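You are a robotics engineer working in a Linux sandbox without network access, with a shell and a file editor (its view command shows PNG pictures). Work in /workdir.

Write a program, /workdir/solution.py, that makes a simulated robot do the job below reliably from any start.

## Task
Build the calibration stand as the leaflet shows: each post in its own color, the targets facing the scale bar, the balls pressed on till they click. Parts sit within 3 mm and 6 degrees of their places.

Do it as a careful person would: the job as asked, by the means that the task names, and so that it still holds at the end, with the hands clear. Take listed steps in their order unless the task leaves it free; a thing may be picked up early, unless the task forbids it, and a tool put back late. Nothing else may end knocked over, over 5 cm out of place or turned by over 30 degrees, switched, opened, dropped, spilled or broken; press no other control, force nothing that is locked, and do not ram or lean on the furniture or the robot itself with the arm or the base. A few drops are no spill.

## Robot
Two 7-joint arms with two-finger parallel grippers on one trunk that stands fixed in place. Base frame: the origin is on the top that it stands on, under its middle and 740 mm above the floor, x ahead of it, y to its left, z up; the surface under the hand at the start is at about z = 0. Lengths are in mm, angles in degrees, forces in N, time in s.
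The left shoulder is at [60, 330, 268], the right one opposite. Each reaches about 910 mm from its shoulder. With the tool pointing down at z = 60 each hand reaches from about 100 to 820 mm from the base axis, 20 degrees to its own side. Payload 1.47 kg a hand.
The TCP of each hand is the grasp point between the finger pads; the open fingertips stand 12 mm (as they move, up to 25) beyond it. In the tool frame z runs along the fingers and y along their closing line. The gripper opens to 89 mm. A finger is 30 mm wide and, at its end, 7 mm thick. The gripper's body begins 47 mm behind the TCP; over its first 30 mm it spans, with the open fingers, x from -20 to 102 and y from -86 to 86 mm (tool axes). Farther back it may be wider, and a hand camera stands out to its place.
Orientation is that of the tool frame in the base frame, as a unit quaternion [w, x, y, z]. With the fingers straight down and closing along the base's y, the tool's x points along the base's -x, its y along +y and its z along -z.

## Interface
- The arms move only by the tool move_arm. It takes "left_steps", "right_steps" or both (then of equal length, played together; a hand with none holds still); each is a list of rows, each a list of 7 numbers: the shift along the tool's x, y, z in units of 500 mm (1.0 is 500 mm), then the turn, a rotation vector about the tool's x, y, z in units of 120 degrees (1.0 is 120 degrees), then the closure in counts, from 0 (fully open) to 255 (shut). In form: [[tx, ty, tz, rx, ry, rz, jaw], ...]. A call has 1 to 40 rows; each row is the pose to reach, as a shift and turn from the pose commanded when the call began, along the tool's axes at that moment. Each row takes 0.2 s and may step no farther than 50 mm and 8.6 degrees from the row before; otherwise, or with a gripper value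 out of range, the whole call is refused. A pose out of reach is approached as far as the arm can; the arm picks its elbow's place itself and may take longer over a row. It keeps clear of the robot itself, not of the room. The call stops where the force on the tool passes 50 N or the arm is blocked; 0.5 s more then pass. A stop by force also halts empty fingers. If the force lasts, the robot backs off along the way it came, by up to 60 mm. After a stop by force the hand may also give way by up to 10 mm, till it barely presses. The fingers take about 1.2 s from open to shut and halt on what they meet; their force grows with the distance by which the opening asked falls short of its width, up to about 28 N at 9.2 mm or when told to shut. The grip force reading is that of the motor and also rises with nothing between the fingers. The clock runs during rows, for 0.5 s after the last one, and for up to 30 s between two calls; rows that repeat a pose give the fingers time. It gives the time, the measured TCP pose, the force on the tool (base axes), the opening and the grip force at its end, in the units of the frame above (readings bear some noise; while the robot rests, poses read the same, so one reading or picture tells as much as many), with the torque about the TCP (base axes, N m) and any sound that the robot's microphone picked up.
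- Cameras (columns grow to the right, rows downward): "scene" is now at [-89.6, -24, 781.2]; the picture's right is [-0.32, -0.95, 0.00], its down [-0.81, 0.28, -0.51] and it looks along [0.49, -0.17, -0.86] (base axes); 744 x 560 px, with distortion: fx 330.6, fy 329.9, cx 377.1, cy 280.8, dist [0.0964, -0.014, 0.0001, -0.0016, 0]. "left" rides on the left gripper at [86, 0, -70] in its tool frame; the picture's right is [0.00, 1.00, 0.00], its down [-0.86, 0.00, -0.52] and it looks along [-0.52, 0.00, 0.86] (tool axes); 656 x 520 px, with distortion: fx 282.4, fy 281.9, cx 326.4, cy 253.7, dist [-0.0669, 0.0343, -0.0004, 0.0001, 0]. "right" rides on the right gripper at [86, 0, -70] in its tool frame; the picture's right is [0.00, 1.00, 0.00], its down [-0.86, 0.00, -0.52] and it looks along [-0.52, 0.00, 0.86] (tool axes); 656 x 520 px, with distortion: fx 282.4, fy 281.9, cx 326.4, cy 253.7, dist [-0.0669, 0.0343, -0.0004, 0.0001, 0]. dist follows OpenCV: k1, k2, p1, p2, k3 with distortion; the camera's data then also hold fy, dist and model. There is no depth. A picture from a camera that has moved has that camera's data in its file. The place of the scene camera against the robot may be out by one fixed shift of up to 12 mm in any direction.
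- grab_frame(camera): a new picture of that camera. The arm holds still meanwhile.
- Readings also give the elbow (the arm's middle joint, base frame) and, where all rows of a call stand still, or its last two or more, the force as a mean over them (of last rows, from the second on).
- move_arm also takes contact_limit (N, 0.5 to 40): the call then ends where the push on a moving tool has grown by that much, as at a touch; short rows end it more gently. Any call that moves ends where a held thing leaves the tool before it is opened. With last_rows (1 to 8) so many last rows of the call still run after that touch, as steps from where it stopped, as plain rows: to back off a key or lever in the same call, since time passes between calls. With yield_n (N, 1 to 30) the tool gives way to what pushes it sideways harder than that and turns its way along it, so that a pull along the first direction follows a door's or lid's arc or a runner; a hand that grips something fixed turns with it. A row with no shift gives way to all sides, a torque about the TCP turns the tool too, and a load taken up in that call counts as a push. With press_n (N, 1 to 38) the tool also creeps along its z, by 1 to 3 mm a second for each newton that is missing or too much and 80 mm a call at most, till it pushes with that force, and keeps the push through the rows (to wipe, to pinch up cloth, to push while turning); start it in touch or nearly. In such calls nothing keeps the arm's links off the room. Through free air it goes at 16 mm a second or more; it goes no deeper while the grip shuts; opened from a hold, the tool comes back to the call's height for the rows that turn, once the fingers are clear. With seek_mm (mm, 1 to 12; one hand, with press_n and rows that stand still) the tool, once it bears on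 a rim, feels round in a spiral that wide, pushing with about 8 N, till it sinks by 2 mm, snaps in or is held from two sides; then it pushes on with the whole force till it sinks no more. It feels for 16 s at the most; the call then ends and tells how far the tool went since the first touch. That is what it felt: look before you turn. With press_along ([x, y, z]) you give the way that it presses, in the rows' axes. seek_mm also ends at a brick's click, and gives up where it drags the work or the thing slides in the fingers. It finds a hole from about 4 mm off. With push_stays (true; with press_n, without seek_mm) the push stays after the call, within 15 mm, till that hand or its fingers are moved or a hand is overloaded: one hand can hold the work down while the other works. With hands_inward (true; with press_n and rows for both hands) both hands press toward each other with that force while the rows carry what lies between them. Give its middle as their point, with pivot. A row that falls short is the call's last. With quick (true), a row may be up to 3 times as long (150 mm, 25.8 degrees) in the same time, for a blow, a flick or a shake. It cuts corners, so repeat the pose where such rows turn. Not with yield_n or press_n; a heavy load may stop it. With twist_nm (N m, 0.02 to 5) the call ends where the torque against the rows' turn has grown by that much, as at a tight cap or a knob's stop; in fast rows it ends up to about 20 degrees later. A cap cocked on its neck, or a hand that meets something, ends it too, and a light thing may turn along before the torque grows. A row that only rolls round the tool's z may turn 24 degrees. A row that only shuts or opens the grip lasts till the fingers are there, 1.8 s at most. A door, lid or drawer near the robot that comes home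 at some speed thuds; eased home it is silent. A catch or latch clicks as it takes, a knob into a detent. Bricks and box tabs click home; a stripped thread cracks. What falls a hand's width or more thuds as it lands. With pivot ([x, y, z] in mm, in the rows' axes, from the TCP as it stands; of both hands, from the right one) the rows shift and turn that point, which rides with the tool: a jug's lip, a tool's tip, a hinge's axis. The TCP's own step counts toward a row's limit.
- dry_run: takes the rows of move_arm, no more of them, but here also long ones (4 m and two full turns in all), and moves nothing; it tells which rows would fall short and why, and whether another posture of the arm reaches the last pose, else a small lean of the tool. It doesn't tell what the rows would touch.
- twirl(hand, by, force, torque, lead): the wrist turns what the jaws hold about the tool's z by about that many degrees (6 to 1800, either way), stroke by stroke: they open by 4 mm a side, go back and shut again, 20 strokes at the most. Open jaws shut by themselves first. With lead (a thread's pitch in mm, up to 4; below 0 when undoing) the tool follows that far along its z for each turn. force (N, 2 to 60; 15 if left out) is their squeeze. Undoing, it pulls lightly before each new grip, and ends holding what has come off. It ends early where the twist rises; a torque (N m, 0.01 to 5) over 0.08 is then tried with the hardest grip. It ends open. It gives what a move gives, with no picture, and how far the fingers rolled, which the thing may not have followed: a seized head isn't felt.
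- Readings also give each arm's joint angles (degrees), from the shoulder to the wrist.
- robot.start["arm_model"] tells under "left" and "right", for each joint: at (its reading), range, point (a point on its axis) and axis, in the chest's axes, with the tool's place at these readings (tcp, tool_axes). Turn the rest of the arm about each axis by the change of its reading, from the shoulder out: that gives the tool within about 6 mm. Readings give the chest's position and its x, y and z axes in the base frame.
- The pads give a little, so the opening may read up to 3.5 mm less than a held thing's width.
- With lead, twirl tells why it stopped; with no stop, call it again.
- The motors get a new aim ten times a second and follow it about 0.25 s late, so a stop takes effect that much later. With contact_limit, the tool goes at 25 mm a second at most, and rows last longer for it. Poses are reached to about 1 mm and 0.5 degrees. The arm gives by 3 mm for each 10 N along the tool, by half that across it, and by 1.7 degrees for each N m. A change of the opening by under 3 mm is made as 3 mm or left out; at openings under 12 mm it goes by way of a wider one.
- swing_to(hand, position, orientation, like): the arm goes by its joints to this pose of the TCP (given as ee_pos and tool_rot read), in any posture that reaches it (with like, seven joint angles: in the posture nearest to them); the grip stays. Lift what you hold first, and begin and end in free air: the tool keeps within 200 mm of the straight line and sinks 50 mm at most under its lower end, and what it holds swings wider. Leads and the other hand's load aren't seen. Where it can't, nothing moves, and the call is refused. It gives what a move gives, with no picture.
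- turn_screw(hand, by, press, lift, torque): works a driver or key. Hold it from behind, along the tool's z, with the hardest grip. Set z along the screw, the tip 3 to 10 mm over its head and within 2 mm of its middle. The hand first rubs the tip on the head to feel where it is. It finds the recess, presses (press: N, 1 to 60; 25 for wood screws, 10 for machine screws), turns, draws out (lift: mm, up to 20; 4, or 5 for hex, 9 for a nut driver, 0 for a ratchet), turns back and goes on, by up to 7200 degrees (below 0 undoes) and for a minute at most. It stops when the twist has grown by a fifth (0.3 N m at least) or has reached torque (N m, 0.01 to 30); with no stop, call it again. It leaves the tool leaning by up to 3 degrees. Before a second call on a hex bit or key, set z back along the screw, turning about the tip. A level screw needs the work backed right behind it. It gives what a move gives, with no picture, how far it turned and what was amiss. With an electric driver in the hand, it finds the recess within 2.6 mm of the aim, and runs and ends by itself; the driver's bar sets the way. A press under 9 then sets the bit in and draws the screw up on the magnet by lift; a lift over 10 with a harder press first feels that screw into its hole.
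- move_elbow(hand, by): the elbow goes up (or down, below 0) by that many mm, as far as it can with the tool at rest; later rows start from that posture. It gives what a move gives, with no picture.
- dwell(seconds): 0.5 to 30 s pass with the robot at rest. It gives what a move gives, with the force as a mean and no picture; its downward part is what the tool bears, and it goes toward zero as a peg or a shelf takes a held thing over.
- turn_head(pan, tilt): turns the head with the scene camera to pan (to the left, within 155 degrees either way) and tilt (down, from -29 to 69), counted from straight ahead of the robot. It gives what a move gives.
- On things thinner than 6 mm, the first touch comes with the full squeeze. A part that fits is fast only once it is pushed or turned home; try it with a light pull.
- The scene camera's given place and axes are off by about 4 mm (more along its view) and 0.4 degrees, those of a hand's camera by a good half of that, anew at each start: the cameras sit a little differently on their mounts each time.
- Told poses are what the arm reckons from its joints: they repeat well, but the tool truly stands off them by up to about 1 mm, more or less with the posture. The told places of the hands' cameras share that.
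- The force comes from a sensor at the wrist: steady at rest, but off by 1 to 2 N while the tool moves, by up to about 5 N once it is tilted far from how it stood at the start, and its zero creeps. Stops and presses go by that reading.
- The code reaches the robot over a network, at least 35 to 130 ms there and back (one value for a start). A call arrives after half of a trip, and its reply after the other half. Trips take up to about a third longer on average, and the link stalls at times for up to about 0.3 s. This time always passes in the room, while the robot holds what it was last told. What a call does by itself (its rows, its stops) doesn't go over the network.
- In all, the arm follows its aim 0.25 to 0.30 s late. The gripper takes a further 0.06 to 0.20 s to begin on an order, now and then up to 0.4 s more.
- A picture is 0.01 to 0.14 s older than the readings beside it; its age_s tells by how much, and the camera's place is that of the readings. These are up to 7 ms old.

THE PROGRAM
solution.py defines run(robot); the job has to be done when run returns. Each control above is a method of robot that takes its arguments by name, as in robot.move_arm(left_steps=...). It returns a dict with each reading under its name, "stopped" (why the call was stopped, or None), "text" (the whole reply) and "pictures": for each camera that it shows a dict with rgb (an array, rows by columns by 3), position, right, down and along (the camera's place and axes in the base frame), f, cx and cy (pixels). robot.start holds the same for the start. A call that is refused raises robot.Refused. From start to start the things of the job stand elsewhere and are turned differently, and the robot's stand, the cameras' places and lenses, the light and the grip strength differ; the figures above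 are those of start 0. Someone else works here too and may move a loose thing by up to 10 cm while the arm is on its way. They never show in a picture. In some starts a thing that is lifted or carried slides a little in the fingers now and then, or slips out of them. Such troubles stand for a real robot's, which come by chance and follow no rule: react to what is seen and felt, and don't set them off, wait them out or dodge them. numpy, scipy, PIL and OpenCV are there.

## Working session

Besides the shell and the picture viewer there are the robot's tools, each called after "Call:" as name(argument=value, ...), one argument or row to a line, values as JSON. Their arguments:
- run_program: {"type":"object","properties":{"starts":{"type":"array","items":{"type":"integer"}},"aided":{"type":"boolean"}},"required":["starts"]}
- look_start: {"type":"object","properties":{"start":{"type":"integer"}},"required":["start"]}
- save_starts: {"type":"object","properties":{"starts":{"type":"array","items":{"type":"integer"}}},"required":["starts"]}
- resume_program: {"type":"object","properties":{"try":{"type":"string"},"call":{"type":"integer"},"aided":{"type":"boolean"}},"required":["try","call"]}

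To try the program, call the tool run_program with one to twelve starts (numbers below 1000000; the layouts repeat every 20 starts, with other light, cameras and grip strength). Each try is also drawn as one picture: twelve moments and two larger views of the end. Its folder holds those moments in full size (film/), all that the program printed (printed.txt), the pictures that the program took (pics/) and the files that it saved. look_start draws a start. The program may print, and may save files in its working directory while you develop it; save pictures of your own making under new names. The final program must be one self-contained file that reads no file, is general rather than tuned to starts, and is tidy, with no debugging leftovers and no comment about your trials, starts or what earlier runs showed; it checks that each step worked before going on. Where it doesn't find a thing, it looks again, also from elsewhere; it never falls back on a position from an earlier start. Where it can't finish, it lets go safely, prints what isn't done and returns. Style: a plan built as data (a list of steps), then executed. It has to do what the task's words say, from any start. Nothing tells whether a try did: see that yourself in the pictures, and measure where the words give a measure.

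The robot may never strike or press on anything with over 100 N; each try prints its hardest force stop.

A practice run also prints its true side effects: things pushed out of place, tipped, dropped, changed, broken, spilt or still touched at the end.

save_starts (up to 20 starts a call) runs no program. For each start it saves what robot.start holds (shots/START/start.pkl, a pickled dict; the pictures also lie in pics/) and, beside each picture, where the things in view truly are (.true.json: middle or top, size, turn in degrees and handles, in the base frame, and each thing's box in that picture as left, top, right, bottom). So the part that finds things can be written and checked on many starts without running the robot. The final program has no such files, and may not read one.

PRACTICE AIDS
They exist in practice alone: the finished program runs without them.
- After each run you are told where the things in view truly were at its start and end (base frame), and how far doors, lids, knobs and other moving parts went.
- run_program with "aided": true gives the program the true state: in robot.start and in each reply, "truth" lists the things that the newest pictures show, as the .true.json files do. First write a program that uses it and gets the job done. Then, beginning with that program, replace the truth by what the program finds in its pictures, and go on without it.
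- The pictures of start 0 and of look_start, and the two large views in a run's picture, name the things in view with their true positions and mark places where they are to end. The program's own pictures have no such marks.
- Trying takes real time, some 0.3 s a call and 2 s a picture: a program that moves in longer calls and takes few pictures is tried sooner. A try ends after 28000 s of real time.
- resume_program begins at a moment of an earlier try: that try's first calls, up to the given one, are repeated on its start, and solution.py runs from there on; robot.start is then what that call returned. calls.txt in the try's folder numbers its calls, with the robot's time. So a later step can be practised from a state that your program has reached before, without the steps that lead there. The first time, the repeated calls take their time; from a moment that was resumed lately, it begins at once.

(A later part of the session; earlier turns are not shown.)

```bash
cd /workdir && cat src/30_vision.py src/32_fit.py src/34_find.py; cat dev/spy.py; ls dev runs
```

```text
# ---------------------------------------------------------------- pictures

# How far a camera may sit off its given place, and a single view off that; last, an outline's bloom in pixels.
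CAMERA_SPREAD = (2.0, 2.0, 4.0, 0.3, 0.3, 0.3)
VIEW_SPREAD = (0.5, 0.5, 0.5, 0.06, 0.06, 0.06, 0.25)


def tone(rgb):
    """Brightness and two colour contrasts, scaled so that a distance of 1 is a plain difference."""
    rgb = np.asarray(rgb, np.float32)
    total = rgb.sum(-1) + 45
    return np.stack([np.log(total), 5 * (rgb[..., 0] - rgb[..., 2]) / total,
                     5 * (rgb[..., 0] - rgb[..., 1]) / total], -1)


def unlikeness(rgb, paint):
    """How far colours are from a paint, in whatever light it may lie."""
    colour, shade, light = PAINTS[paint]
    seen, due = tone(rgb), tone(np.clip(rgb.sum(-1) / sum(colour), shade, light)[..., None] * np.float32(colour))
    if paint in FADING:
        strength = (seen * due)[..., 1:].sum(-1) / (due * due)[..., 1:].sum(-1)
        due[..., 1:] *= np.clip(strength, FADING[paint], 1.2)[..., None]
    return norm((seen - due) * np.float32([1.4, 1, 1]))


def finger_solids(opening):
    tip, half = fingertip(opening), opening / 2
    return [box((-15.5, 15.5), sorted((side * half, side * (half + 8))), (tip - 40, tip), 'finger', False)
            for side in (-1, 1)]


class View:
    """A hand camera's picture, balanced on the table's colour, with the robot's own parts marked."""

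    def __init__(self, picture, arm):
        self.arm = arm
        self.told = arm.pose @ arm.mount
        self.focal = np.array([picture['f'], picture.get('fy', picture['f'])])
        self.centre = np.array([picture['cx'], picture['cy']])
        self.lens = np.array(picture.get('dist', np.zeros(5)), float)
        self.rgb = picture['rgb'].astype(np.float32)
        self.tool, self.opening = arm.pose, arm.opening
        self.fingers = finger_solids(arm.opening)
        self.robot_range = self.trace_robot()
        self.balance()

    @property
    def pose(self):
        return self.told.nudged(self.arm.camera_error)

    def trace_robot(self):
        """For each pixel, how far away the robot is in it; this hand's fingertips are left out."""
        tip, half, pose = fingertip(self.opening), self.opening / 2, self.pose
        hand = [box((-20, 28), (-50, 50), (-60, -43), 'white')]
        hand += [box((-17, 17), sorted((side * (half + 2), side * (half + 24))), (tip - 62, tip - 34), 'finger')
                 for side in (-1, 1)]
        hand += [box((-10, 10), sorted((side * (half + 10), side * (half + 43))), (tip - 85, tip - 46), 'finger')
                 for side in (-1, 1)]
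        solids = [s.moved(self.tool) for s in hand] + HEAD_POLE
        for arm in (self.arm, self.arm.other):
            centres, radii = arm.body()
            count = (arm.chain.links <= 4).sum() if arm is self.arm else len(radii)
            solids += [sphere(c, r + 6, 'white') for c, r in zip(centres[:count], radii) if c[2] > r]
            solids.append(rod(*arm.chain.shoulder[:2], (0, 12), 67, 'white'))
        ranges = np.full(self.rgb.shape[:2], np.inf, np.float32)
        for solid in sorted(solids, key=lambda s: -s.distance(pose.p)):
            points = solid.outline(pose.p, max(2.0, solid.half.max() / 12))[0]
            points = points[unit(pose.local(points))[:, 2] > 0.3]
            if len(points) > 2:
                hull = cv2.convexHull(np.round(self.pixels(points, pose)).astype(np.int32))
                cv2.fillConvexPoly(ranges, hull, float(solid.distance(pose.p)))
        return ranges

    def balance(self):
        uv = np.mgrid[4:self.rgb.shape[1]:8, 4:self.rgb.shape[0]:8].reshape(2, -1).T
        colours = self.rgb[uv[:, 1], uv[:, 0]]
        wooden = (self.rays(uv)[:, 2] < -0.2) & np.isinf(self.robot_range[uv[:, 1], uv[:, 0]])
        wooden &= colours[:, 0] > 1.25 * colours[:, 2]
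        if wooden.sum() > 100:
            colours = colours[wooden]
            colours = colours[colours.sum(1) > 0.6 * np.percentile(colours.sum(1), 80)]
            self.rgb *= np.float32(PAINTS['wood'][0]) / np.maximum(np.median(colours, 0), 1)

    def pixels(self, points, pose=None):
        q = (pose or self.pose).local(points)
        depth = np.maximum(q[..., 2], 0.25 * norm(q))
        x, y = q[..., 0] / depth, q[..., 1] / depth
        k1, k2, p1, p2, k3 = self.lens
        r2 = x * x + y * y
        near = np.minimum(r2, 2.5)
        gain = 1 + near * (k1 + near * (k2 + near * k3))
        return self.centre + self.focal * np.stack([x * gain + 2 * p1 * x * y + p2 * (r2 + 2 * x * x),
                                                    y * gain + 2 * p2 * x * y + p1 * (r2 + 2 * y * y)], -1)

    def rays(self, uv):
        matrix = np.array([[self.focal[0], 0, self.centre[0]], [0, self.focal[1], self.centre[1]], [0, 0, 1]])
        flat_uv = cv2.undistortPoints(np.asarray(uv, float).reshape(-1, 1, 2), matrix, self.lens).reshape(-1, 2)
        return unit(np.c_[flat_uv, np.ones(len(flat_uv))] @ self.pose.R.T)

    def shows(self, points, border=4):
        """Whether points are in the picture and not behind the robot."""
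        height, width = self.robot_range.shape
        u, v = np.moveaxis(np.round(self.pixels(points)).astype(int), -1, 0)
        inside = (u >= border) & (u < width - border) & (v >= border) & (v < height - border)
        return inside & (norm(points - self.pose.p) < self.robot_range[v * inside, u * inside])

    def sees(self, point):
        """Whether a point lies well within the picture and clear of the fingers too."""
        way = self.tool.local(point) - self.tool.local(self.pose.p)
        return self.shows(point, 15) and all(
            s.depth(self.tool.local(self.pose.p), unit(way)[None])[0] > norm(way) for s in self.fingers)

    def sample(self, uv):
        uv = uv.astype(np.float32)
        return cv2.remap(self.rgb, uv[..., 0], uv[..., 1], cv2.INTER_LINEAR, borderMode=cv2.BORDER_REPLICATE)


# ---------------------------------------------------------------- fitting shapes to pictures

def paints_of(solids):
    return np.array([PAINTS[s.paint][0] for s in solids] + [PAINTS['wood'][0]], np.float32)


def find_edges(view, own, others, reach):
    """Samples the outlines of the own solids and seeks the true edge within reach (mm) of each sample.

    Gives the samples, their outward normals in the picture, the offsets in pixels and how plain each edge is.
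    """
    eye = view.pose.p
    scale = view.focal[0] / norm(own[0].pose.p - eye)
    solids = own + others + [s.moved(view.tool) for s in view.fingers]
    traced = [s.outline(eye, 2.5 / scale) if s.crisp else (np.zeros((0, 3)),) * 2 for s in own]
    owner = np.repeat(np.arange(len(own)), [len(t[0]) for t in traced])
    points, ways = (np.vstack(column) for column in zip(*traced))
    uv = view.pixels(points)
    tangent = unit(view.pixels(points + 0.1 * ways) - uv)
    keep = view.shows(points)
    points, uv, tangent, owner = points[keep], uv[keep], tangent[keep], owner[keep]
    if not len(points):
        return None
    normal = tangent[:, ::-1] * [1, -1]
    probes = uv + np.array([-1.6, -0.3, 0.3, 1.6])[:, None, None] * normal
    hits = cast(solids, eye, view.rays(probes))[0].reshape(4, -1)
    side = (hits[1] == owner) * 1.0 - (hits[2] == owner)
    paints = paints_of(solids)
    contrast = paints[hits[2]] - paints[hits[1]]
    keep = (side != 0) & (hits[0] == hits[1]) & (hits[2] == hits[3]) & (norm(contrast) > 25)
    keep &= cast(solids, eye, unit(points - eye))[1] > norm(points - eye) - 4
    keep &= ~np.array([s.paint == 'finger' for s in solids] + [False])[hits].any(0)
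    if not keep.any():
        return None
    points, uv, tangent = points[keep], uv[keep], tangent[keep]
    normal, contrast = (a[keep] * side[keep, None] for a in (normal, contrast))
    span = np.clip(reach * scale, 1.5, 40)
    steps = np.arange(-span - 1.5, span + 1.51, 0.5)
    line = uv[:, None] + steps[:, None] * normal[:, None]
    profile = sum(view.sample(line + a * tangent[:, None]) for a in (-0.8, 0, 0.8)) / 3
    change, steps = profile[:, 4:] - profile[:, :-4], steps[2:-2]
    rise = np.maximum((change * unit(contrast)[:, None]).sum(-1), 0.6 * norm(change))
    rise = rise / np.clip(norm(contrast), 50, 80)[:, None]
    peaks = (rise[:, 1:-1] >= rise[:, :-2]) & (rise[:, 1:-1] >= rise[:, 2:])
    best = 1 + (np.minimum(rise[:, 1:-1], 0.6) * peaks / (1 + (steps[1:-1] / span) ** 2)).argmax(1)
    before, top, after = (rise[np.arange(len(best)), best + k] for k in (-1, 0, 1))
    offset = steps[best] + 0.25 * np.clip((before - after) / np.minimum(before - 2 * top + after, -1e-6), -1, 1)
    plain = np.clip((top - 0.08) / 0.3, 0, 1) * peaks[np.arange(len(best)), best - 1]
    return points, normal, offset, plain


@dataclass
class Match:
    """A fitted pose, the number of outline samples in sight, and the share of them that lie on an edge."""
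    pose: Pose
    seen: int = 0
    share: float = 0.0


def fit(thing, views, others, spread, reaches=(6, 4, 2.5, 1.5, 1), pose=None, frame=None, calibrate=False):
    """Moves a thing's outlines onto the edges in some views.

    spread tells how far it may be off, as shifts and turns in the frame (by default upright, at its middle).
    With calibrate the error of the camera, which is the same in all these views, is worked out as well.
    """
    pose = pose or thing.pose
    frame = frame or Pose(pose(thing.core))
    inside, arm = frame.inverse() @ pose, views[0].arm
    spreads = np.r_[spread, CAMERA_SPREAD if calibrate else np.full(6, 1e-4), np.tile(VIEW_SPREAD, len(views))]
    if len(views) == 1:
        spreads[12:18] = 1e-4
    state, match = np.r_[np.zeros(6), arm.camera_error * calibrate, np.zeros(7 * len(views))], Match(pose)
    for reach in reaches:
        moved, blocks = frame.nudged(state), []
        for i, view in enumerate(views):
            found = find_edges(view, thing.solids(moved @ inside), others, reach)
            if found is None:
                continue
            points, normal, offset, plain = found
            uv, own = view.pixels(points), slice(12 + 7 * i, 19 + 7 * i)
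            slope = np.stack([((view.pixels(points + 0.05 * axis) - uv) * normal).sum(1) / 0.05 for axis in EYE], 1)
            effect = np.zeros((len(points), len(state)))
            for columns, about, sign in ((slice(0, 6), moved, 1), (slice(6, 12), view.pose, -1)):
                along = sign * slope @ about.R
                effect[:, columns] = np.c_[along, np.radians(np.cross(about.local(points), along))]
            effect[:, own] = np.c_[effect[:, 6:12], np.ones(len(points))]
            blocks.append((effect, offset - effect[:, own] @ state[own], plain,
                           np.full(len(points), min(1, 150 / len(points))), reach * norm(slope)))
        if not blocks:
            return Match(pose)
        effect, offset, plain, thinning, span = (np.concatenate(column) for column in zip(*blocks))
        step = np.zeros(len(state))
        for width in (1.0, 0.6, 0.4, 0.3, 0.25):
            weight = plain * thinning / (1 + ((offset - effect @ step) / np.maximum(width * span, 0.5)) ** 2) ** 2
            weighted = effect.T * weight / 0.7 ** 2
            step = np.linalg.solve(weighted @ effect + np.diag(spreads ** -2.0), weighted @ offset - state / spreads ** 2)
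        state += step
        if calibrate:
            arm.camera_error = state[6:12].copy()
        on_edge = (np.abs(offset - effect @ step) < 1.2) & (plain > 0.15)
        match = Match(frame.nudged(state) @ inside, len(offset), on_edge.mean())
    return match


# ---------------------------------------------------------------- finding things anywhere

PAINT_NAMES = list(PAINTS)
BACKDROP = len(PAINT_NAMES)
OUTLOOKS = directions(90)


class Evidence:
    """Where a view shows a paint that the known things don't account for. It works at half the resolution."""

    def __init__(self, view, solids, table):
        self.view, self.pose = view, view.pose
        height, width = self.size = tuple(n // 2 for n in view.rgb.shape[:2])
        self.rgb = cv2.resize(view.rgb[:2 * height, :2 * width], (width, height), interpolation=cv2.INTER_AREA)
        self.rays = view.rays(np.mgrid[:height, :width][::-1].reshape(2, -1).T * 2 + 0.5)
        self.depth = cast([], self.pose.p, self.rays)[1].reshape(self.size)
        self.blind = table.distance(self.pose.p + self.rays * self.depth.reshape(-1, 1)).reshape(self.size) > 1
        self.unlike = {'wood': unlikeness(self.rgb, 'wood')}
        self.oddness = np.minimum(self.unlike['wood'], 0.8)
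        self.add(solids + [s.moved(view.tool) for s in view.fingers])

    def unlike_paint(self, paint):
        if paint not in self.unlike:
            self.unlike[paint] = unlikeness(self.rgb, paint)
        return self.unlike[paint]

    def add(self, solids):
        """Takes more solids as known."""
        index, depth = (a.reshape(self.size) for a in cast(solids, self.pose.p, self.rays))
        front = (index >= 0) & (depth < self.depth)
        self.depth = np.where(front, depth, self.depth)
        self.blind &= ~front
        for paint in {solids[i].paint for i in np.unique(index[front])}:
            area = front & np.isin(index, [i for i, s in enumerate(solids) if s.paint == paint])
            area = cv2.dilate(area.astype(np.uint8), np.ones((3, 3))) > 0
            self.oddness[area] = np.minimum(self.oddness, self.unlike_paint(paint))[area]
            self.blind |= area & (paint in ('print', 'finger'))
        robot = np.isfinite(self.view.robot_range[:2 * self.size[0]:2, :2 * self.size[1]:2])
        self.reach = np.where(self.blind | robot, 0, self.depth + 5)
        self.maps, self.ready = np.zeros((BACKDROP + 1, *self.size), np.float32), {BACKDROP}
        self.maps[BACKDROP] = np.clip((0.35 - self.oddness) / 0.2, -1, 1)

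    def vote_maps(self, paints):
        """For each paint and pixel, how much the pixel speaks for the paint, from -1 to 1."""
        for paint in set(np.unique(paints)) - self.ready:
            self.maps[paint] = np.clip((self.oddness - self.unlike_paint(PAINT_NAMES[paint])) / 0.35, -1, 1)
            self.ready.add(paint)
        return self.maps

    def votes(self, points, paints):
        """For each point, its pixel's vote for a paint, and whether it is in sight."""
        u, v = np.moveaxis(np.floor(self.view.pixels(points, self.pose) / 2 + 0.25).astype(int), -1, 0)
        seen = (u >= 0) & (u < self.size[1]) & (v >= 0) & (v < self.size[0])
        u, v = u * seen, v * seen
        seen &= norm(points - self.pose.p) < self.reach[v, u]
        return self.vote_maps(paints)[paints, v, u] * seen, seen

    def gain(self, solids):
        """The votes of all pixels that some solids would cover: their balance, and their total either way."""
        way = solids[0].pose.p - self.pose.p
        radius = max(norm(s.pose.p - solids[0].pose.p) + norm(s.half) for s in solids)
        near = np.flatnonzero(self.rays @ way > np.sqrt(max(way @ way - radius ** 2, 0)))
        index, depth = cast(solids, self.pose.p, self.rays[near])
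        seen = (index >= 0) & (depth < self.reach.ravel()[near])
        paints = np.array([PAINT_NAMES.index(s.paint) for s in solids])[index[seen]]
        votes = self.vote_maps(paints).reshape(BACKDROP + 1, -1)[paints, near[seen]]
        return np.array([votes.sum(), np.abs(votes).sum()])


def find_table(views):
    """The table top: the box round the largest patch that looks like wood in most views."""
    xs, ys = np.arange(-400, 1300, 10.0), np.arange(-1300, 1300, 10.0)
    grid = np.stack(np.meshgrid(xs, ys, [0.0], indexing='ij'), -1)[:, :, 0]
    votes = sum(view.shows(grid) * np.where(unlikeness(view.sample(view.pixels(grid)), 'wood') < 0.3, 1, -0.7)
                for view in views)
    _, labels = cv2.connectedComponents(cv2.morphologyEx((votes > 0).astype(np.uint8), cv2.MORPH_OPEN, np.ones((3, 3))))
    patch = labels == 1 + np.bincount(labels.ravel(), minlength=2)[1:].argmax()
    limits = [axis[counts >= 0.4 * counts.max()][[0, -1]] for axis, counts in ((xs, patch.sum(1)), (ys, patch.sum(0)))]
    return box(*limits, (-40, 0), 'wood')


def make_probes(shape, count=64):
    """For each outlook on a shape: points spread over its paints and just beside it, and the paint due at each."""
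    random, lift = np.random.default_rng(0), Pose((0, 0, 1e4))
    solids, margin = [s.moved(lift) for s in shape], 5 + shape[0].half.max() / 15
    cloud = np.vstack([s.pose(random.uniform(-1, 1, (300 + 1500 * (s is solids[0]), 3)) * (s.half + margin))
                       for s in solids])
    gaps = distance_to(solids, cloud)
    cloud, gaps = cloud[gaps < margin], gaps[gaps < margin]
    codes = np.array([PAINT_NAMES.index(s.paint) for s in solids] + [BACKDROP])
    points, paints = [], []
    for outlook in OUTLOOKS:
        eye = solids[0].pose.p + 900 * outlook
        rays = unit(cloud - eye)
        index, depth = cast(solids, eye, rays)
        due = codes[index]
        spots = np.where(index[:, None] < 0, cloud, eye + rays * depth[:, None])
        chance = np.where(index < 0, 0, np.bincount(due)[due] ** -0.5)
        beside = (index < 0) * (gaps / margin) ** 2
        chance = 0.72 * chance / chance.sum() + 0.28 * beside / beside.sum()
        order = np.argsort(due, kind='stable')
        chosen = order[np.searchsorted(np.cumsum(chance[order]), (np.arange(count) + 0.5) / count)]
        points.append(lift.local(spots[chosen]))
        paints.append(due[chosen])
    return np.array(points), np.array(paints)


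def likeness(thing, R, middles, evidence):
    """How well the views bear out each of many poses of a thing, given by axes and middle; 1 is the best."""
    if thing.probes is None:
        thing.probes = make_probes(thing.shape)
    points, paints = thing.probes
    total, seen = 0.0, 0.0
    for item in evidence:
        outlook = (np.einsum('nij,ni->nj', R, item.pose.p - middles) @ OUTLOOKS.T).argmax(1)
        spots = (points[outlook] - thing.core) @ R.transpose(0, 2, 1) + middles[:, None]
        votes, shown = item.votes(spots, paints[outlook])
        total, seen = total + votes.mean(1), seen + shown.mean(1)
    return total / (seen + 0.1 + 0.05 * len(evidence))


def rough_poses(thing, evidence, window, random, count=4):
    """The likeliest poses of a thing in a window of the table, by random search on the paints alone."""
    size, loose = thing.shape[0].half.max(), thing.kind in RESTS
    gap = 8 if loose else 15
    heights = np.arange(3.0, 62, gap) if loose else [thing.core[2]]
    grid = np.stack(np.meshgrid(np.arange(*window[0], gap), np.arange(*window[1], gap), heights), -1).reshape(-1, 3)
    codes = np.array([[PAINT_NAMES.index(paint)] for paint in sorted({s.paint for s in thing.shape if s.crisp})])
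    votes = [item.votes(grid, codes) for item in evidence]
    chance = sum(v.max(0) for v, _ in votes) / (sum(seen for _, seen in votes) + 0.5)
    chance = np.maximum(chance - 0.1, 1e-4) ** 3
    tilts = np.array([onto(up, Z) for up, _ in RESTS.get(thing.kind, [(Z, 0)])])
    middles = grid[random.choice(len(grid), 3000, p=chance / chance.sum())]
    R = spin(Z, random.uniform(0, 360, 3000)) @ tilts[random.integers(len(tilts), size=3000)]
    scores = likeness(thing, R, middles, evidence)

    def leaders(count):
        chosen = []
        for i in np.argsort(-scores):
            near = norm(middles[chosen] - middles[i]) < 0.5 * size + 10
            if len(chosen) == count:
                break
            if not (near & (np.abs(R[chosen] - R[i]).max((1, 2)) < 0.5)).any() and near.sum() < count / 4:
                chosen.append(i)
        return R[chosen], middles[chosen], scores[chosen]

    for kept, scale in zip((60, 60, 40, 40, 30, 20, 20, 15, 12, 12), np.geomspace(1, 0.12, 10)):
        R, middles, scores = leaders(kept)
        broods = (len(scores), 1000 // len(scores))
        width = scale * random.uniform(0.1, 1, (*broods, 1))
        shifts = random.normal(size=(*broods, 3)) * width * (6 + 0.25 * size) * [1, 1, 0.4 * loose]
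        turns = random.normal(size=(*broods, 3)) * width * (30 + 600 / size) * [0.6 * loose, 0.6 * loose, 1]
        shifts[:, 0] = turns[:, 0] = 0
        R, middles = turned(turns.reshape(-1, 3)).reshape(*broods, 3, 3) @ R[:, None], middles[:, None] + shifts
        middles[..., 2] = np.maximum(middles[..., 2], heights[0])
        scores = likeness(thing, R.reshape(-1, 3, 3), middles.reshape(-1, 3), evidence).reshape(broods)
        best = np.arange(len(scores)), scores.argmax(1)
        R, middles, scores = R[best], middles[best], scores[best]
    return [Pose(at - axes @ thing.core, axes) for axes, at, score in zip(*leaders(count))
            if score > 0.5 * scores.max() > 0.05]


def best_views(views, point, count=6):
    """The nearest of the views that show a point."""
    return sorted((v for v in views if v.sees(point)), key=lambda v: norm(v.pose.p - point))[:count]


import pickle,time,builtins,traceback,re
np.set_printoptions(precision=2,suppress=True,linewidth=200)
def show(a):
    if isinstance(a,Pose): return f'{a.p.round(1)} z{a.R[:,2]} yaw{heading(a.R[:,0]):.1f}'
    if isinstance(a,Match): return f'{show(a.pose)} seen {a.seen} share {a.share:.2f}'
    if isinstance(a,Thing): return f'{a.name}'
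    if isinstance(a,View): return f'#{a.number}'
    return str(a)
def note(*a):
    with open('log.txt','a') as f:
        extra=''
        if a[0]=='sight': extra=f'  moved {(a[3].pose(a[1].core)-a[1].middle).round(1)} {turn_of(a[3].pose.R@a[1].pose.R.T).round(1)}'
        builtins.print(*[show(x) for x in a],extra,file=f)
def pose_t(p): return None if p is None else (p.p,p.R)
_picture=Arm.picture
def picture(self):
    v=_picture(self); v.number=self.robot.n
    d={k:x for k,x in v.__dict__.items() if k not in('fingers','tones')}; d['arm']=self.side; d['told']=pose_t(v.told); d['tool']=pose_t(v.tool); d['mount']=1
    d['jpg']=cv2.imencode('.png',np.clip(d.pop('rgb')*.8+.5,0,255).astype(np.uint8))[1]; d['gain']=1/.8
    d['robot_range']=cv2.imencode('.png',np.clip(np.nan_to_num(v.robot_range/4,posinf=255),0,255).astype(np.uint8))[1]; d['error']=self.camera_error.copy()
    d['world']=[(pose_t(t.pose),t.lost,t.seated and PLAN.index(t.seated)) for t in self.world.things]; d['load']=self.load and self.world.things.index(self.load); d['truth']=self.robot.truth
    d['table']=(self.world.table.pose.p,self.world.table.half); d['postures']=(self.posture,self.other.posture)
    note(f' [{v.number}] picture',self.side)
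    if self.load and self.robot.truth:
        T=self.robot.truth; T=T['things'] if isinstance(T,dict) else T
        t=min(T,key=lambda t:norm(np.array(t['centre'])-self.load.middle)+1000*(self.load.name.split()[-1] not in t['name']))
        note('   held truly',t['name'],self.pose.local(t['centre']),'tilt',t.get('tilt'),'yaw',t['yaw'])
    pickle.dump(d,open(f'view{v.number:03d}.pkl','wb')); return v
Arm.picture=picture
_find=World.find; FINDS=[]
def find(self,things,views,around=None,radius=0.0):
    rec=dict(things=[self.things.index(t) for t in things],views=[v.number for v in views],around=around,radius=radius,errors={v.arm.side:v.arm.camera_error.copy() for v in views},
             world=[(pose_t(t.pose),t.lost,t.seated and PLAN.index(t.seated)) for t in self.things],table=(self.table.pose.p,self.table.half))
    note(f'find {len(FINDS)}',things[0].name,rec['views'],around,radius); r=_find(self,things,views,around,radius)
    rec['result']=[None if t.lost else pose_t(t.pose) for t in things]; FINDS.append(rec); pickle.dump(FINDS,open('finds.pkl','wb')); return r
World.find=find
class Spy:
    def __init__(s,r): s.r=r; s.start=r.start; s.Refused=r.Refused; s.last=r.start; s.n=0; s.truth=r.start.get('truth'); s.seen={}
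    def __getattr__(s,n):
        def f(**k):
            s.n+=1
            try: o=getattr(s.r,n)(**k)
            except s.r.Refused as e: note('REFUSED',n,e); raise
            h=k.get('hand') or ('left' if 'left_steps' in k else 'right' if 'right_steps' in k else None)
            opts={a:b for a,b in k.items() if a in('contact_limit','press_n','seek_mm','yield_n')}
            if h and 'time' in o and n!='dry_run':
                rest=[l for l in o['text'].split('\n') if not re.match(r'(time|left|right|chest|head|stopped)',l)]
                note(f' [{s.n}] t{o["time"]:.0f}',n[:5],h[0],opts or '',o[h+'_ee_pos'],'F',o[h+'_force'],'op',o[h+'_opening'],
                     ('off%.0f'%np.abs(np.array(o[h+'_joint angles'])-k['like']).max()) if 'like' in k else '',*(['STOP:',re.sub(r'stopped in|\(.*hand\)|; the commanded.*','',o['stopped'])[:150]] if o['stopped'] else []),' | '.join(rest)[:300])
            elif 'heard' in o.get('text',''): note(f' [{s.n}]',n,[l for l in o['text'].split('\n') if 'heard' in l])
            if n=='dry_run' and 'short' in o['text']: note(' dry',o['text'][:300])
            if o.get('truth'): s.truth=o['truth']
            if 'time' in o: s.last=o
            return o
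        return f
_run=run
def run(robot):
    t=time.time(); spy=Spy(robot)
    try: _run(spy)
    except Exception: note(traceback.format_exc()); print(traceback.format_exc()[-600:])
    note('END real',round(time.time()-t),'cpu',round(time.process_time()),'sim',spy.last['time'],'calls',spy.n)
dev:
armfit.py
base0.py
cam0.py
dims.py
exp1.py
fake.py
hook_aided.py
hook_survey.py
kin0.py
kin1.py
lg.sh
lib.py
ov.py
refind.py
spy.py
sum.py
t_cal.py
t_find0.py
t_find1.py
t_noise.py
t_paint.py
t_route.py
t_sv.py
t_x.py
vt.py

runs:
002_start0
003_start0
004_start6
005_start4
006_start1
006_start10
006_start12
006_start14
006_start17
006_start18
006_start2
006_start3
007_start0
008_start11
008_start13
008_start14
008_start15
008_start7
008_start8
009_start20
009_start24
009_start27
009_start32
010_start21
010_start22
010_start23
010_start25
010_start26
010_start27
010_start28
010_start29
```

```bash
cd /workdir && cat runs/010_start25/printed.txt; cat dev/lib.py dev/lg.sh dev/ov.py dev/refind.py dev/fake.py; ls runs/010_start25 | head -30; grep -n "TROUBLE\|carry\|detour" runs/010_start25/log.txt | cut -c1-200
```

```text
Going back over it: the target slipped out of the fingers.
Going back over it: the target is nowhere to be seen.
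Going back over it: the right arm has no clear way.
Going back over it: there is no way to take the target.
Going back over it: the right arm has no clear way.
Going back over it: there is no way to take the target.
Going back over it: the right arm has no clear way.
Going back over it: there is no way to take the target.
Going back over it: there is no way to take the target.
Going back over it: there is no way to take the target.
Not done: target in the left slot, facing the bar.
Not done: yellow post in its socket.
Not done: blue post in its socket.
Not done: red post in its socket.
Not done: ball pressed on the red post.
Not done: ball pressed on the blue post.
Not done: ball pressed on the yellow post.
The stand could not be checked as finished.
import sys,glob,pickle,json,time,types
for f in sorted(glob.glob('/workdir/src/*.py')): exec(compile(open(f).read(),f,'exec'))
np.set_printoptions(precision=2,suppress=True,linewidth=170)
CAMERA_MOUNT = Pose((86, 0, -70), spin(Y, -31.1) @ spin(Z, 90))
class FakeArm:
    def __init__(s,side): s.side=side; s.camera_error=np.zeros(6); s.calibrated=False
def load_views(path,arms=None):
    arms=arms or {s:FakeArm(s) for s in ('left','right')}; out=[]
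    for d in pickle.load(open(path,'rb')):
        v=View.__new__(View); v.__dict__.update(d); v.arm=arms[d['arm']]; v.told=Pose(*d['told']); v.tool=Pose(*d['tool']); v.told=v.tool@CAMERA_MOUNT if 'mount' not in d else v.told
        v.rgb=d['rgb'].astype(np.float32); v.fingers=finger_solids(v.opening); v.robot_range=np.where(v.hidden,0,np.inf).astype(np.float32); out.append(v)
    return out
def bgr(v,mask=False):
    im=np.clip(v.rgb[...,::-1],0,255).astype(np.uint8).copy()
    if mask:
        m=np.isfinite(v.robot_range)
        cs,_=cv2.findContours(m.astype(np.uint8),cv2.RETR_LIST,cv2.CHAIN_APPROX_NONE); cv2.drawContours(im,cs,-1,(255,0,255),1)
    return im
def grid(ims,n):
    h=max(i.shape[0] for i in ims); w=max(i.shape[1] for i in ims)
    ims=[np.pad(i,((0,h-i.shape[0]),(0,w-i.shape[1]),(0,0))) for i in ims]
    while len(ims)%n: ims.append(np.zeros_like(ims[0]))
    return np.vstack([np.hstack(ims[i:i+n]) for i in range(0,len(ims),n)])
def old_view(run,name,arms):
    o=pickle.load(open(f'/workdir/runs/{run}/{name}.pkl','rb')); side,p=list(o['pictures'].items())[0]
    v=View.__new__(View); v.arm=arms[side]
    U,_,Vt=np.linalg.svd(np.array([p['right'],p['down'],p['along']]).T); v.told=Pose(p['position'],U@Vt)
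    v.focal=np.array([p['f'],p['fy']]); v.centre=np.array([p['cx'],p['cy']]); v.lens=np.array(p['dist'],float); v.rgb=p['rgb'].astype(np.float32)
    v.tool=v.told@CAMERA_MOUNT.inverse(); v.opening=88.9; v.fingers=finger_solids(88.9)
    v.hidden=np.zeros(v.rgb.shape[:2],bool); v.hidden[440:]=True; v.hidden[370:,:200]=True; v.hidden[370:,450:]=True; v.balance(); v.o=o
    return v
def overlay(v,own,others=(),s=2,pad=12,reach=1.5,size=None):
    f=find_edges(v,own,list(others),reach)
    if f is None: return np.zeros((10,10,3),np.uint8)
    P,n,off,plain=f; uv=v.pixels(P)
    allp=v.pixels(np.vstack([q.outline(v.pose.p,3)[0] for q in own]))
    lo=np.clip(allp.min(0).astype(int)-pad,0,[600,480]); hi=np.clip(allp.max(0).astype(int)+pad,lo+10,[656,520])
    if size: s=size/max(hi-lo)
    im=cv2.resize((255*np.clip(v.rgb[lo[1]:hi[1],lo[0]:hi[0],::-1]/255,0,1)**.75).astype(np.uint8),None,fx=s,fy=s,interpolation=cv2.INTER_CUBIC)
    for a,o,p in zip(((uv-lo+.5)*s-.5).round().astype(int),off,plain):
        cv2.circle(im,tuple(int(b) for b in a),1,(0,255,0) if abs(o)<1.2 and p>.15 else (0,0,255),-1)
    return im
def truth(start):
    out=[]
    for f in glob.glob(f'/workdir/shots/{start%20}/pics/*.true.json'):
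        for t in json.load(open(f))['things']:
            if not any(t['name']==o['name'] and t['centre']==o['centre'] for o in out): out.append(t)
    return out
def rundir(run): return glob.glob(f'/workdir/runs/*{run}')[0]
def run_view(run,n,arms=None):
    d=pickle.load(open(f'{rundir(run)}/view{n:03d}.pkl','rb')); v=View.__new__(View); v.__dict__.update(d)
    v.arm=arms[d['arm']] if arms else FakeArm(d['arm'])
    if not arms: v.arm.camera_error=d['error']
    v.told=Pose(*d['told']); v.tool=Pose(*d['tool']); v.rgb=cv2.imdecode(d['jpg'],-1).astype(np.float32)*d['gain']; v.fingers=finger_solids(v.opening)
    r=cv2.imdecode(d['robot_range'],-1); v.robot_range=np.where(r==255,np.inf,r*4.).astype(np.float32)
    w=World(); w.table=Solid('box',Pose(d['table'][0]),d['table'][1],'wood')
    for t,(p,lost,seated) in zip(w.things,d['world']): t.pose=p and Pose(*p); t.lost=lost or not p; t.seated=None if seated is None else PLAN[seated]
    w.unseen=[]; v.w=w; v.load=None if d['load'] is None else w.things[d['load']]
    return v
def numbers(run): return sorted(int(f[-7:-4]) for f in glob.glob(f'{rundir(run)}/view*.pkl'))
def show(a):
    if isinstance(a,Pose): return f'{a.p.round(1)} z{a.R[:,2]} yaw{heading(a.R[:,0]):.1f}'
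    if isinstance(a,Match): return f'{show(a.pose)} seen {a.seen} share {a.share:.2f}'
    if isinstance(a,Thing): return f'{a.name}'
    return str(a)
VERBOSE=False
def note(*a):
    if VERBOSE: print(*[show(x) for x in a])
def true_pose(t):
    c=np.array(t['centre'],float); n=t['name']
    if 'plate' in n: return 'plate',flat(c[0],c[1])
    if n=='leaflet': return n,flat(c[0],c[1],0,t['yaw']+90)@flat(-97,0)
    if n=='scale bar': return n,flat(c[0],c[1],c[2]-6,t['yaw'])
    if 'post' in n: return n,flat(c[0],c[1],t['foot_top_z'][0])
    if 'target' in n: return 'target',flat(c[0],c[1],t['foot_top_z'][0],t['yaw']+90)
    if 'ball' in n: return 'ball',flat(c[0],c[1],c[2]+5)
def replay(run,k):
    rec=pickle.load(open(f'{rundir(run)}/finds.pkl','rb'))[k]; arms={s:FakeArm(s) for s in('left','right')}
    for s,e in rec['errors'].items(): arms[s].camera_error=e
    V=[run_view(run,n,arms) for n in rec['views']]; w=World(); w.table=Solid('box',Pose(rec['table'][0]),rec['table'][1],'wood')
    for t,(p,lost,seated) in zip(w.things,rec['world']): t.pose=p and Pose(*p); t.lost=lost; t.seated=None if seated is None else PLAN[seated]
    return w,[w.things[i] for i in rec['things']],V,rec
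#!/bin/bash
# lg.sh run pattern before after
grep -v "^truth0\|^\[{\|^{" /workdir/runs/$1/log.txt | grep -v dwell | grep -B${3:-10} -A${4:-3} -- "$2" | cut -c1-${5:-210}
exec(open('/workdir/dev/lib.py').read())
# usage: ov.py run n:index ...   (index into world.things; 0 leaflet 1 plate 2 rack 3 strip 4 case 5 lens 6 bar 7-9 balls 10 red 11 yellow 12 blue 13,14 targets; L = load; A = whole picture)
run=sys.argv[1]; ims=[]; size=480
for a in sys.argv[2:]:
    n,i=a.split(':'); v=run_view(run,int(n))
    if i=='A':
        im=bgr(v,False)
        for t in v.w.things:
            if t.pose and not t.lost:
                f=find_edges(v,t.solids(),v.w.solids(t),1.5)
                if f:
                    for u,o,p in zip(v.pixels(f[0]).round().astype(int),f[2],f[3]): cv2.circle(im,tuple(map(int,u)),0,(0,255,0) if abs(o)<1.2 and p>.15 else (0,0,255),-1)
    elif i=='R': im=bgr(v,False)
    else:
        t=v.load if i=='L' else v.w.things[int(i)]
        m=fit(t,[v],v.w.solids(t),(1,1,1,1,1,1),(3,2,1))
        im=overlay(v,t.solids(m.pose),v.w.solids(t),size=size,pad=20)
    cv2.putText(im,a,(4,14),0,.5,(255,255,0),1); ims.append(im)
cv2.imwrite('/workdir/v/a.png',grid(ims,3 if ims[0].shape[1]>600 else 4))
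exec(open('/workdir/dev/lib.py').read())
# usage: re.py run k  -> replays find k, draws result
VERBOSE=True
w,things,V,rec=replay(sys.argv[1],int(sys.argv[2])); print('was',[r and show(Pose(*r)) for r in rec['result']])
w.find(things,V,rec['around'],rec['radius']); t=things[0]
if t.pose: cv2.imwrite('/workdir/v/a.png',grid([overlay(v,t.solids(),w.solids(t),size=400,pad=25) for v in (best_views(V,t.middle,4) or V)],4))
# kinematic harness: planning only, no pictures
exec(open('/workdir/dev/lib.py').read())
class Refused(Exception): pass
class FakeRobot:
    Refused=Refused
    def __init__(s,st):
        s.start=pickle.load(open(f'/workdir/shots/{st%20}/start.pkl','rb')); s.state={k:v for k,v in s.start.items() if k!='pictures'}; s.n=0; s.zmax=0; s.swings=0
        s.ch={h:Chain(s.start['arm_model'][h],np.array(s.start['chest position'])) for h in('left','right')}; s.width=0
    def put(s,h,q):
        p=s.ch[h].pose(q); *xyz,w=Rotation.from_matrix(p.R).as_quat(); s.state.update({h+'_joint angles':list(q),h+'_ee_pos':list(p.p),h+'_tool_rot':[w,*xyz]})
    def reply(s,stopped=None,text=''): s.n+=1; return dict(s.state,stopped=stopped,text=text)
    def swing_to(s,hand,position,orientation,like): s.put(hand,np.array(like)); s.swings+=1; return s.reply()
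    def dwell(s,seconds): return s.reply()
    def dry_run(s,**k): return s.reply()
    def move_arm(s,**k):
        h='left' if 'left_steps' in k else 'right'; row=np.array(k[h+'_steps'][-1]); q=np.array(s.state[h+'_joint angles'])
        if row[:6].any():
            Q=s.ch[h].postures(s.ch[h].pose(q).nudged(row[:6]*np.repeat([500,120],3)),1.0)
            if len(Q): s.put(h,Q[norm(Q-q).argmin()])
            else: print('   UNREACHABLE slide')
        s.state[h+'_opening']=88.9*(1-row[6]/255) if row[6]<255 else s.width
        return s.reply(text='snap' if 'press_n' in k else '')
def fake_builder(st):
    r=FakeRobot(st); b=Builder(r); w=b.world; T=[true_pose(t) for t in truth(st) if true_pose(t)]
    for th in w.things:
        c=[p for n,p in T if n==th.name]
        if c: th.pose=c[0]; T=[x for x in T if x[1] is not c[0]]
    P=w.plate.pose; w.rack.pose=P@flat(20,255); w.strip.pose=P@flat(55,-255); w.fixtures[4].pose=P@flat(376,-557); w.fixtures[5].pose=P@flat(365,584)
    for th,xy in zip(w.parts[4:],[(35,0),(35,-60),(35,60),(-35,40),(-35,-40)]): th.pose=w.rack.pose@flat(*xy,9)
    for th in w.parts[1:4]: th.pose=th.pose or P@flat(-100,-200,29)
    for th in w.things: th.lost=False
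    w.table=box((-48,P.p[0]+520),(P.p[1]-695,P.p[1]+695),(-40,0),'wood'); w.unseen=[]; b.scout.ready=True
    for a in b.arms: a.slide(a.pose.shifted(max(0,340-a.pose.p[2])*Z),40)
    def sight(thing,views,*a,**k): return Match(Pose(thing.pose.p,thing.pose.R),100,1.0)
    def pick(carry,_p=b.pick): r.width=carry.grasp.width-1; _p(carry)
    def insert(step,carry): carry.arm.slide(b.aim(step,carry))
    def search(thing): thing.lost=False; b.scout.look_round(thing.middle,(330,200))
    b.sight=sight; b.pick=pick; b.insert=insert; b.scout.search=search
    return b
class Pic:
    def __init__(s,arm): s.arm=arm; s.pose=arm.pose@arm.mount
Arm.picture=lambda s:Pic(s)
OUT=[]
def note(*a):
    if a[0] in('carry','detour'): OUT.append(f"{'DETOUR ' if a[0]=='detour' else ''}{a[2][0]}{angle(a[3].R[:,2],-Z):.0f}/{angle(a[4].R[:,2],-Z):.0f}:{a[5]}")
    if VERBOSE: print(*[show(x) for x in a])
if __name__=='__main__' and sys.argv[0].endswith('fake.py'):
    for st in map(int,sys.argv[1:]):
        t=time.time(); b=fake_builder(st); OUT.clear(); ok=b.build(); b.withdraw(); print(st,ok,*OUT,'swings',b.robot.swings,'cpu',round(time.time()-t),flush=True)
calls.txt
film
film.png
finds.pkl
log.txt
pics
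printed.txt
solution.py
view007.pkl
view010.pkl
view013.pkl
view016.pkl
view021.pkl
view024.pkl
view027.pkl
view030.pkl
view033.pkl
view036.pkl
view039.pkl
view042.pkl
view049.pkl
view052.pkl
view055.pkl
view058.pkl
view065.pkl
view068.pkl
view071.pkl
view074.pkl
view079.pkl
view082.pkl
96:carry scale bar on its pins left [ 103.4 -153.3   29.3] z[-0.2  -0.06 -0.98] yaw16.6 [277.5 -43.6  47.2] z[ 0.    0.21 -0.98] yaw-90.1 4.0 
126:carry target in the right slot, facing the bar left [310.8 164.7  69.7] z[ 0.  0. -1.] yaw179.9 [316.8 -98.6  78.2] z[ 0. -0. -1.] yaw179.8 0.6 
155:carry target in the left slot, facing the bar left [311.  245.2  69.1] z[ 0.  0. -1.] yaw179.5 [316.7  -0.9  78.3] z[ 0. -0. -1.] yaw-180.0 1.1 
172:TROUBLE the target slipped out of the fingers 
254:TROUBLE the target is nowhere to be seen 
342:TROUBLE the right arm has no clear way 
344:TROUBLE there is no way to take the target 
425:TROUBLE the right arm has no clear way 
427:TROUBLE there is no way to take the target 
510:TROUBLE the right arm has no clear way 
512:TROUBLE there is no way to take the target 
596:TROUBLE there is no way to take the target 
607:TROUBLE there is no way to take the target 
```

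```bash
cd /workdir && sed -n 155,345p runs/010_start25/log.txt | grep -v "dwell\|swing" | cut -c1-190
```

```text
carry target in the left slot, facing the bar left [311.  245.2  69.1] z[ 0.  0. -1.] yaw179.5 [316.7  -0.9  78.3] z[ 0. -0. -1.] yaw-180.0 1.1 
 [135] picture left 
sight target #135 [310.  245.2   8.4] z[-0. -0.  1.] yaw-0.3 seen 306 share 0.91   moved [-1. -0.  0.] [-0.1 -0.1  0.1]
 [137] t284 move_ l {'contact_limit': 12} [309.5, 245.2, 114.6] F [0.1, 0.0, -0.2] op 64.8   
 [138] t287 move_ l {'contact_limit': 8} [310.0, 244.9, 68.9] F [0.0, 0.0, -0.3] op 64.8   
 [139] t289 move_ l  [310.1, 244.8, 69.1] F [-0.2, 0.0, 0.0] op 50.0   
 [140] picture left 
sight target #140 [310.2 245.2   8.3] z[-0.  0.  1.] yaw0.2 seen 392 share 0.87   moved [ 0.1 -0.  -0.1] [-0.  -0.2  0.5]
 [141] t292 move_ l  [310.4, 244.6, 134.0] F [-0.2, -0.1, -0.6] op 50.0   
TROUBLE the target slipped out of the fingers 
 [148] t301 move_ l  [346.7, 122.4, 246.5] F [0.1, 0.0, -0.4] op 26.4   
 [149] t305 move_ l {'contact_limit': 15} [345.6, 121.1, 311.5] F [0.0, -0.2, -0.3] op 26.4   
 [152] t310 move_ l  [268.5, 123.6, 214.2] F [-0.1, -0.1, -0.1] op 88.8   
 [153] picture left 
 [156] picture left 
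find 11 target [153, 156] [347.41 123.54  20.  ] 260 
 [159] picture left 
 [162] picture left 
 [165] picture left 
 [168] picture left 
 [173] picture right 
 [176] picture right 
 [179] picture right 
 [182] picture right 
find 12 target [153, 156, 159, 162, 165, 168, 173, 176, 179, 182] None 0.0 
  candidate target [ -18.8 -281.7   40.7] z[-0.16 -0.84 -0.51] yaw65.0 seen 7 share 0.43 10 0.88 level/free [-35.   8.] 
  candidate target [  40.3 -292.2   43.4] z[-0.92 -0.38 -0.14] yaw-80.9 seen 14 share 0.79 3 0.51 level/free [-19.   2.] 
  candidate target [ 20.9 316.3   3. ] z[-0.83  0.55 -0.  ] yaw-65.5 seen 0 share 0.00 -15 -0.49 level/free [-5.  1.] 
 [187] picture left 
 [190] picture left 
 [193] picture left 
 [196] picture left 
 [201] picture right 
 [204] picture right 
 [207] picture right 
 [210] picture right 
find 13 target [159, 162, 165, 168, 173, 176, 179, 182, 187, 190, 193, 196, 201, 204, 207, 210] None 0.0 
  candidate target [ 17.4 332.5  13.5] z[-1.   -0.02 -0.06] yaw96.2 seen 23 share 0.39 77 0.82 level/free [-30.  27.] 
  candidate target [ -3.8 320.   17.7] z[-0.04 -0.42  0.9 ] yaw74.5 seen 26 share 0.38 76 0.99 level/free [-16.  26.] 
  candidate target [  -1.5 -313.3    0. ] z[-0.  0.  1.] yaw123.9 seen 9 share 0.44 15 0.59 level/free [11.  9.] 
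  candidate target [   2.4 -315.7   28.6] z[-0.5  -0.71 -0.5 ] yaw-128.1 seen 6 share 0.50 14 0.74 level/free [-16.   6.] 
 [215] picture left 
 [218] picture left 
 [221] picture left 
 [224] picture left 
 [229] picture right 
 [232] picture right 
 [235] picture right 
 [238] picture right 
find 14 target [187, 190, 193, 196, 201, 204, 207, 210, 215, 218, 221, 224, 229, 232, 235, 238] None 0.0 
  candidate target [  -0.6 -314.3    0. ] z[-0.  0.  1.] yaw142.2 seen 0 share 0.00 46 0.81 level/free [14. 20.] 
  candidate target [  17.5 -340.5   23.7] z[-0.91  0.34 -0.22] yaw-129.3 seen 22 share 0.64 64 0.59 level/free [-65.  30.] 
 [242] picture right 
 [245] picture right 
find 15 target [242, 245] [ -21.8  -325.86   14.13] 40 
  candidate target [  37.4 -319.5   41.2] z[-0.92 -0.23 -0.32] yaw-149.7 seen 0 share 0.00 97 0.57 level/free [-142.   14.] 
  candidate target [  30.9 -290.7   15.8] z[-0.92 -0.34  0.19] yaw-55.8 seen 199 share 0.46 21 0.28 level/free [-626.   16.] 
TROUBLE the target is nowhere to be seen 
 [246] t466 move_ r {'contact_limit': 15} [-52.0, -273.3, 183.6] F [0.2, 0.1, -0.2] op 88.8   
 [249] picture right 
 [253] picture right 
find 16 target [249, 253] [ -21.8  -325.86   20.  ] 260 
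  candidate target [   8.8 -361.     5.1] z[-0.19  0.96  0.22] yaw-23.9 seen 0 share 0.00 37 0.19 level/free [-31.  11.] 
  candidate target [  48.9 -369.9    3. ] z[-0.81  0.58  0.  ] yaw-44.1 seen 0 share 0.00 -38 -0.37 level/free [-11.   2.] 
 [259] picture left 
 [262] picture left 
 [265] picture left 
 [268] picture left 
 [273] picture right 
 [276] picture right 
 [279] picture right 
 [282] picture right 
find 17 target [249, 253, 259, 262, 265, 268, 273, 276, 279, 282] None 0.0 
  candidate target [ -27.5 -308.8   32.1] z[ 0.83 -0.38 -0.42] yaw-68.5 seen 0 share 0.00 69 0.3 level/free [-9. 10.] 
  candidate target [  33.3 -344.7   17.3] z[-0.87  0.36  0.35] yaw-123.2 seen 136 share 0.55 61 0.37 level/free [22. 52.] 
find 18 target [249, 253] [  -3.96 -329.29   32.27] 40 
  candidate target [  33.4 -336.5   12.5] z[-0.87  0.24  0.42] yaw-125.2 seen 107 share 0.58 20 0.15 level/free [-59.  18.] 
  candidate target [  25.9 -360.3   32. ] z[-0.58  0.81 -0.1 ] yaw113.3 seen 0 share 0.00 90 0.53 level/free [-36.  13.] 
  candidate target [   4.4 -348.3    0. ] z[-0.  0.  1.] yaw-146.7 seen 0 share 0.00 -27 -0.96 level/free [-8.  4.] 
 [287] picture left 
 [290] picture left 
 [293] picture left 
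 [296] picture left 
 [301] picture right 
 [304] picture right 
 [307] picture right 
 [310] picture right 
find 19 target [259, 262, 265, 268, 273, 276, 279, 282, 287, 290, 293, 296, 301, 304, 307, 310] None 0.0 
  candidate target [  -4.  -329.3    0. ] z[-0.  0.  1.] yaw62.3 seen 0 share 0.00 21 0.7 level/free [6. 6.] 
  candidate target [   1.9 -304.7   -0. ] z[ 0. -0.  1.] yaw109.9 seen 23 share 0.30 3 0.06 level/free [2. 8.] 
  candidate target [ -48.3 -338.     3.9] z[0.91 0.13 0.39] yaw-142.0 seen 12 share 0.83 13 0.93 level/free [-9. 15.] 
  candidate target [ -63.7 -319.3    3. ] z[ 0.8  -0.61 -0.  ] yaw-69.0 seen 7 share 0.14 -19 -0.26 level/free [-8.  4.] 
 [315] picture left 
 [318] picture left 
 [321] picture left 
 [324] picture left 
 [329] picture right 
 [332] picture right 
 [335] picture right 
 [338] picture right 
find 20 target [287, 290, 293, 296, 301, 304, 307, 310, 315, 318, 321, 324, 329, 332, 335, 338] None 0.0 
  candidate target [  -4.  -329.3    0. ] z[-0.  0.  1.] yaw62.3 seen 0 share 0.00 69 0.9 level/free [21. 25.] 
  candidate target [  -1.8 -304.6    0. ] z[-0.  0.  1.] yaw122.1 seen 32 share 0.19 54 0.43 level/free [26. 19.] 
  candidate target [  24.7 -290.2    0. ] z[-0. -0.  1.] yaw115.5 seen 0 share 0.00 56 0.56 level/free [17. 10.] 
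  candidate target [  22.4 -330.7   28.2] z[-0.96 -0.03 -0.26] yaw-124.5 seen 40 share 0.50 82 0.87 level/free [-8. 66.] 
 [342] picture right 
TROUBLE the right arm has no clear way 
 [346] t639 move_ r {'contact_limit': 15} [-79.3, -332.5, 186.7] F [0.0, 0.5, 0.1] op 88.8   
TROUBLE there is no way to take the target 
 [347] t643 move_ r {'contact_limit': 15} [-94.9, -332.4, 249.3] F [0.1, -0.1, 0.6] op 88.8   
```

```bash
cd /workdir && export OMP_NUM_THREADS=1 && sed -n 167,176p runs/010_start25/log.txt | cut -c1-230; python3 dev/ov.py 010_start25 153:A 156:A 159:A 162:A 165:A 242:A
```

```text
 [143] t295 swing l  [323.0, 240.2, 253.6] F [0.0, -0.1, -0.9] op 50.0 off0  
 [144] t296 swing l  [310.1, 244.8, 314.4] F [-0.1, 0.1, -0.7] op 50.0 off0  
 [145] t298 swing l  [335.5, 185.0, 286.6] F [-0.1, 0.0, -0.5] op 50.0 off2  
 [146] t299 swing l  [346.8, 122.4, 246.3] F [-0.1, 0.1, -0.4] op 49.6 off1  
 [147] t299 swing l  [346.7, 122.4, 246.6] F [0.1, 0.0, -0.4] op 16.4 off10 STOP: stopped : the held thing left the tool heard: thud 
TROUBLE the target slipped out of the fingers 
 [148] t301 move_ l  [346.7, 122.4, 246.5] F [0.1, 0.0, -0.4] op 26.4   
 [149] t305 move_ l {'contact_limit': 15} [345.6, 121.1, 311.5] F [0.0, -0.2, -0.3] op 26.4   
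 [150] t307 swing l  [268.2, 123.3, 214.5] F [-0.1, 0.0, 0.0] op 26.4 off1  
 [152] t310 move_ l  [268.5, 123.6, 214.2] F [-0.1, -0.1, -0.1] op 88.8   
```

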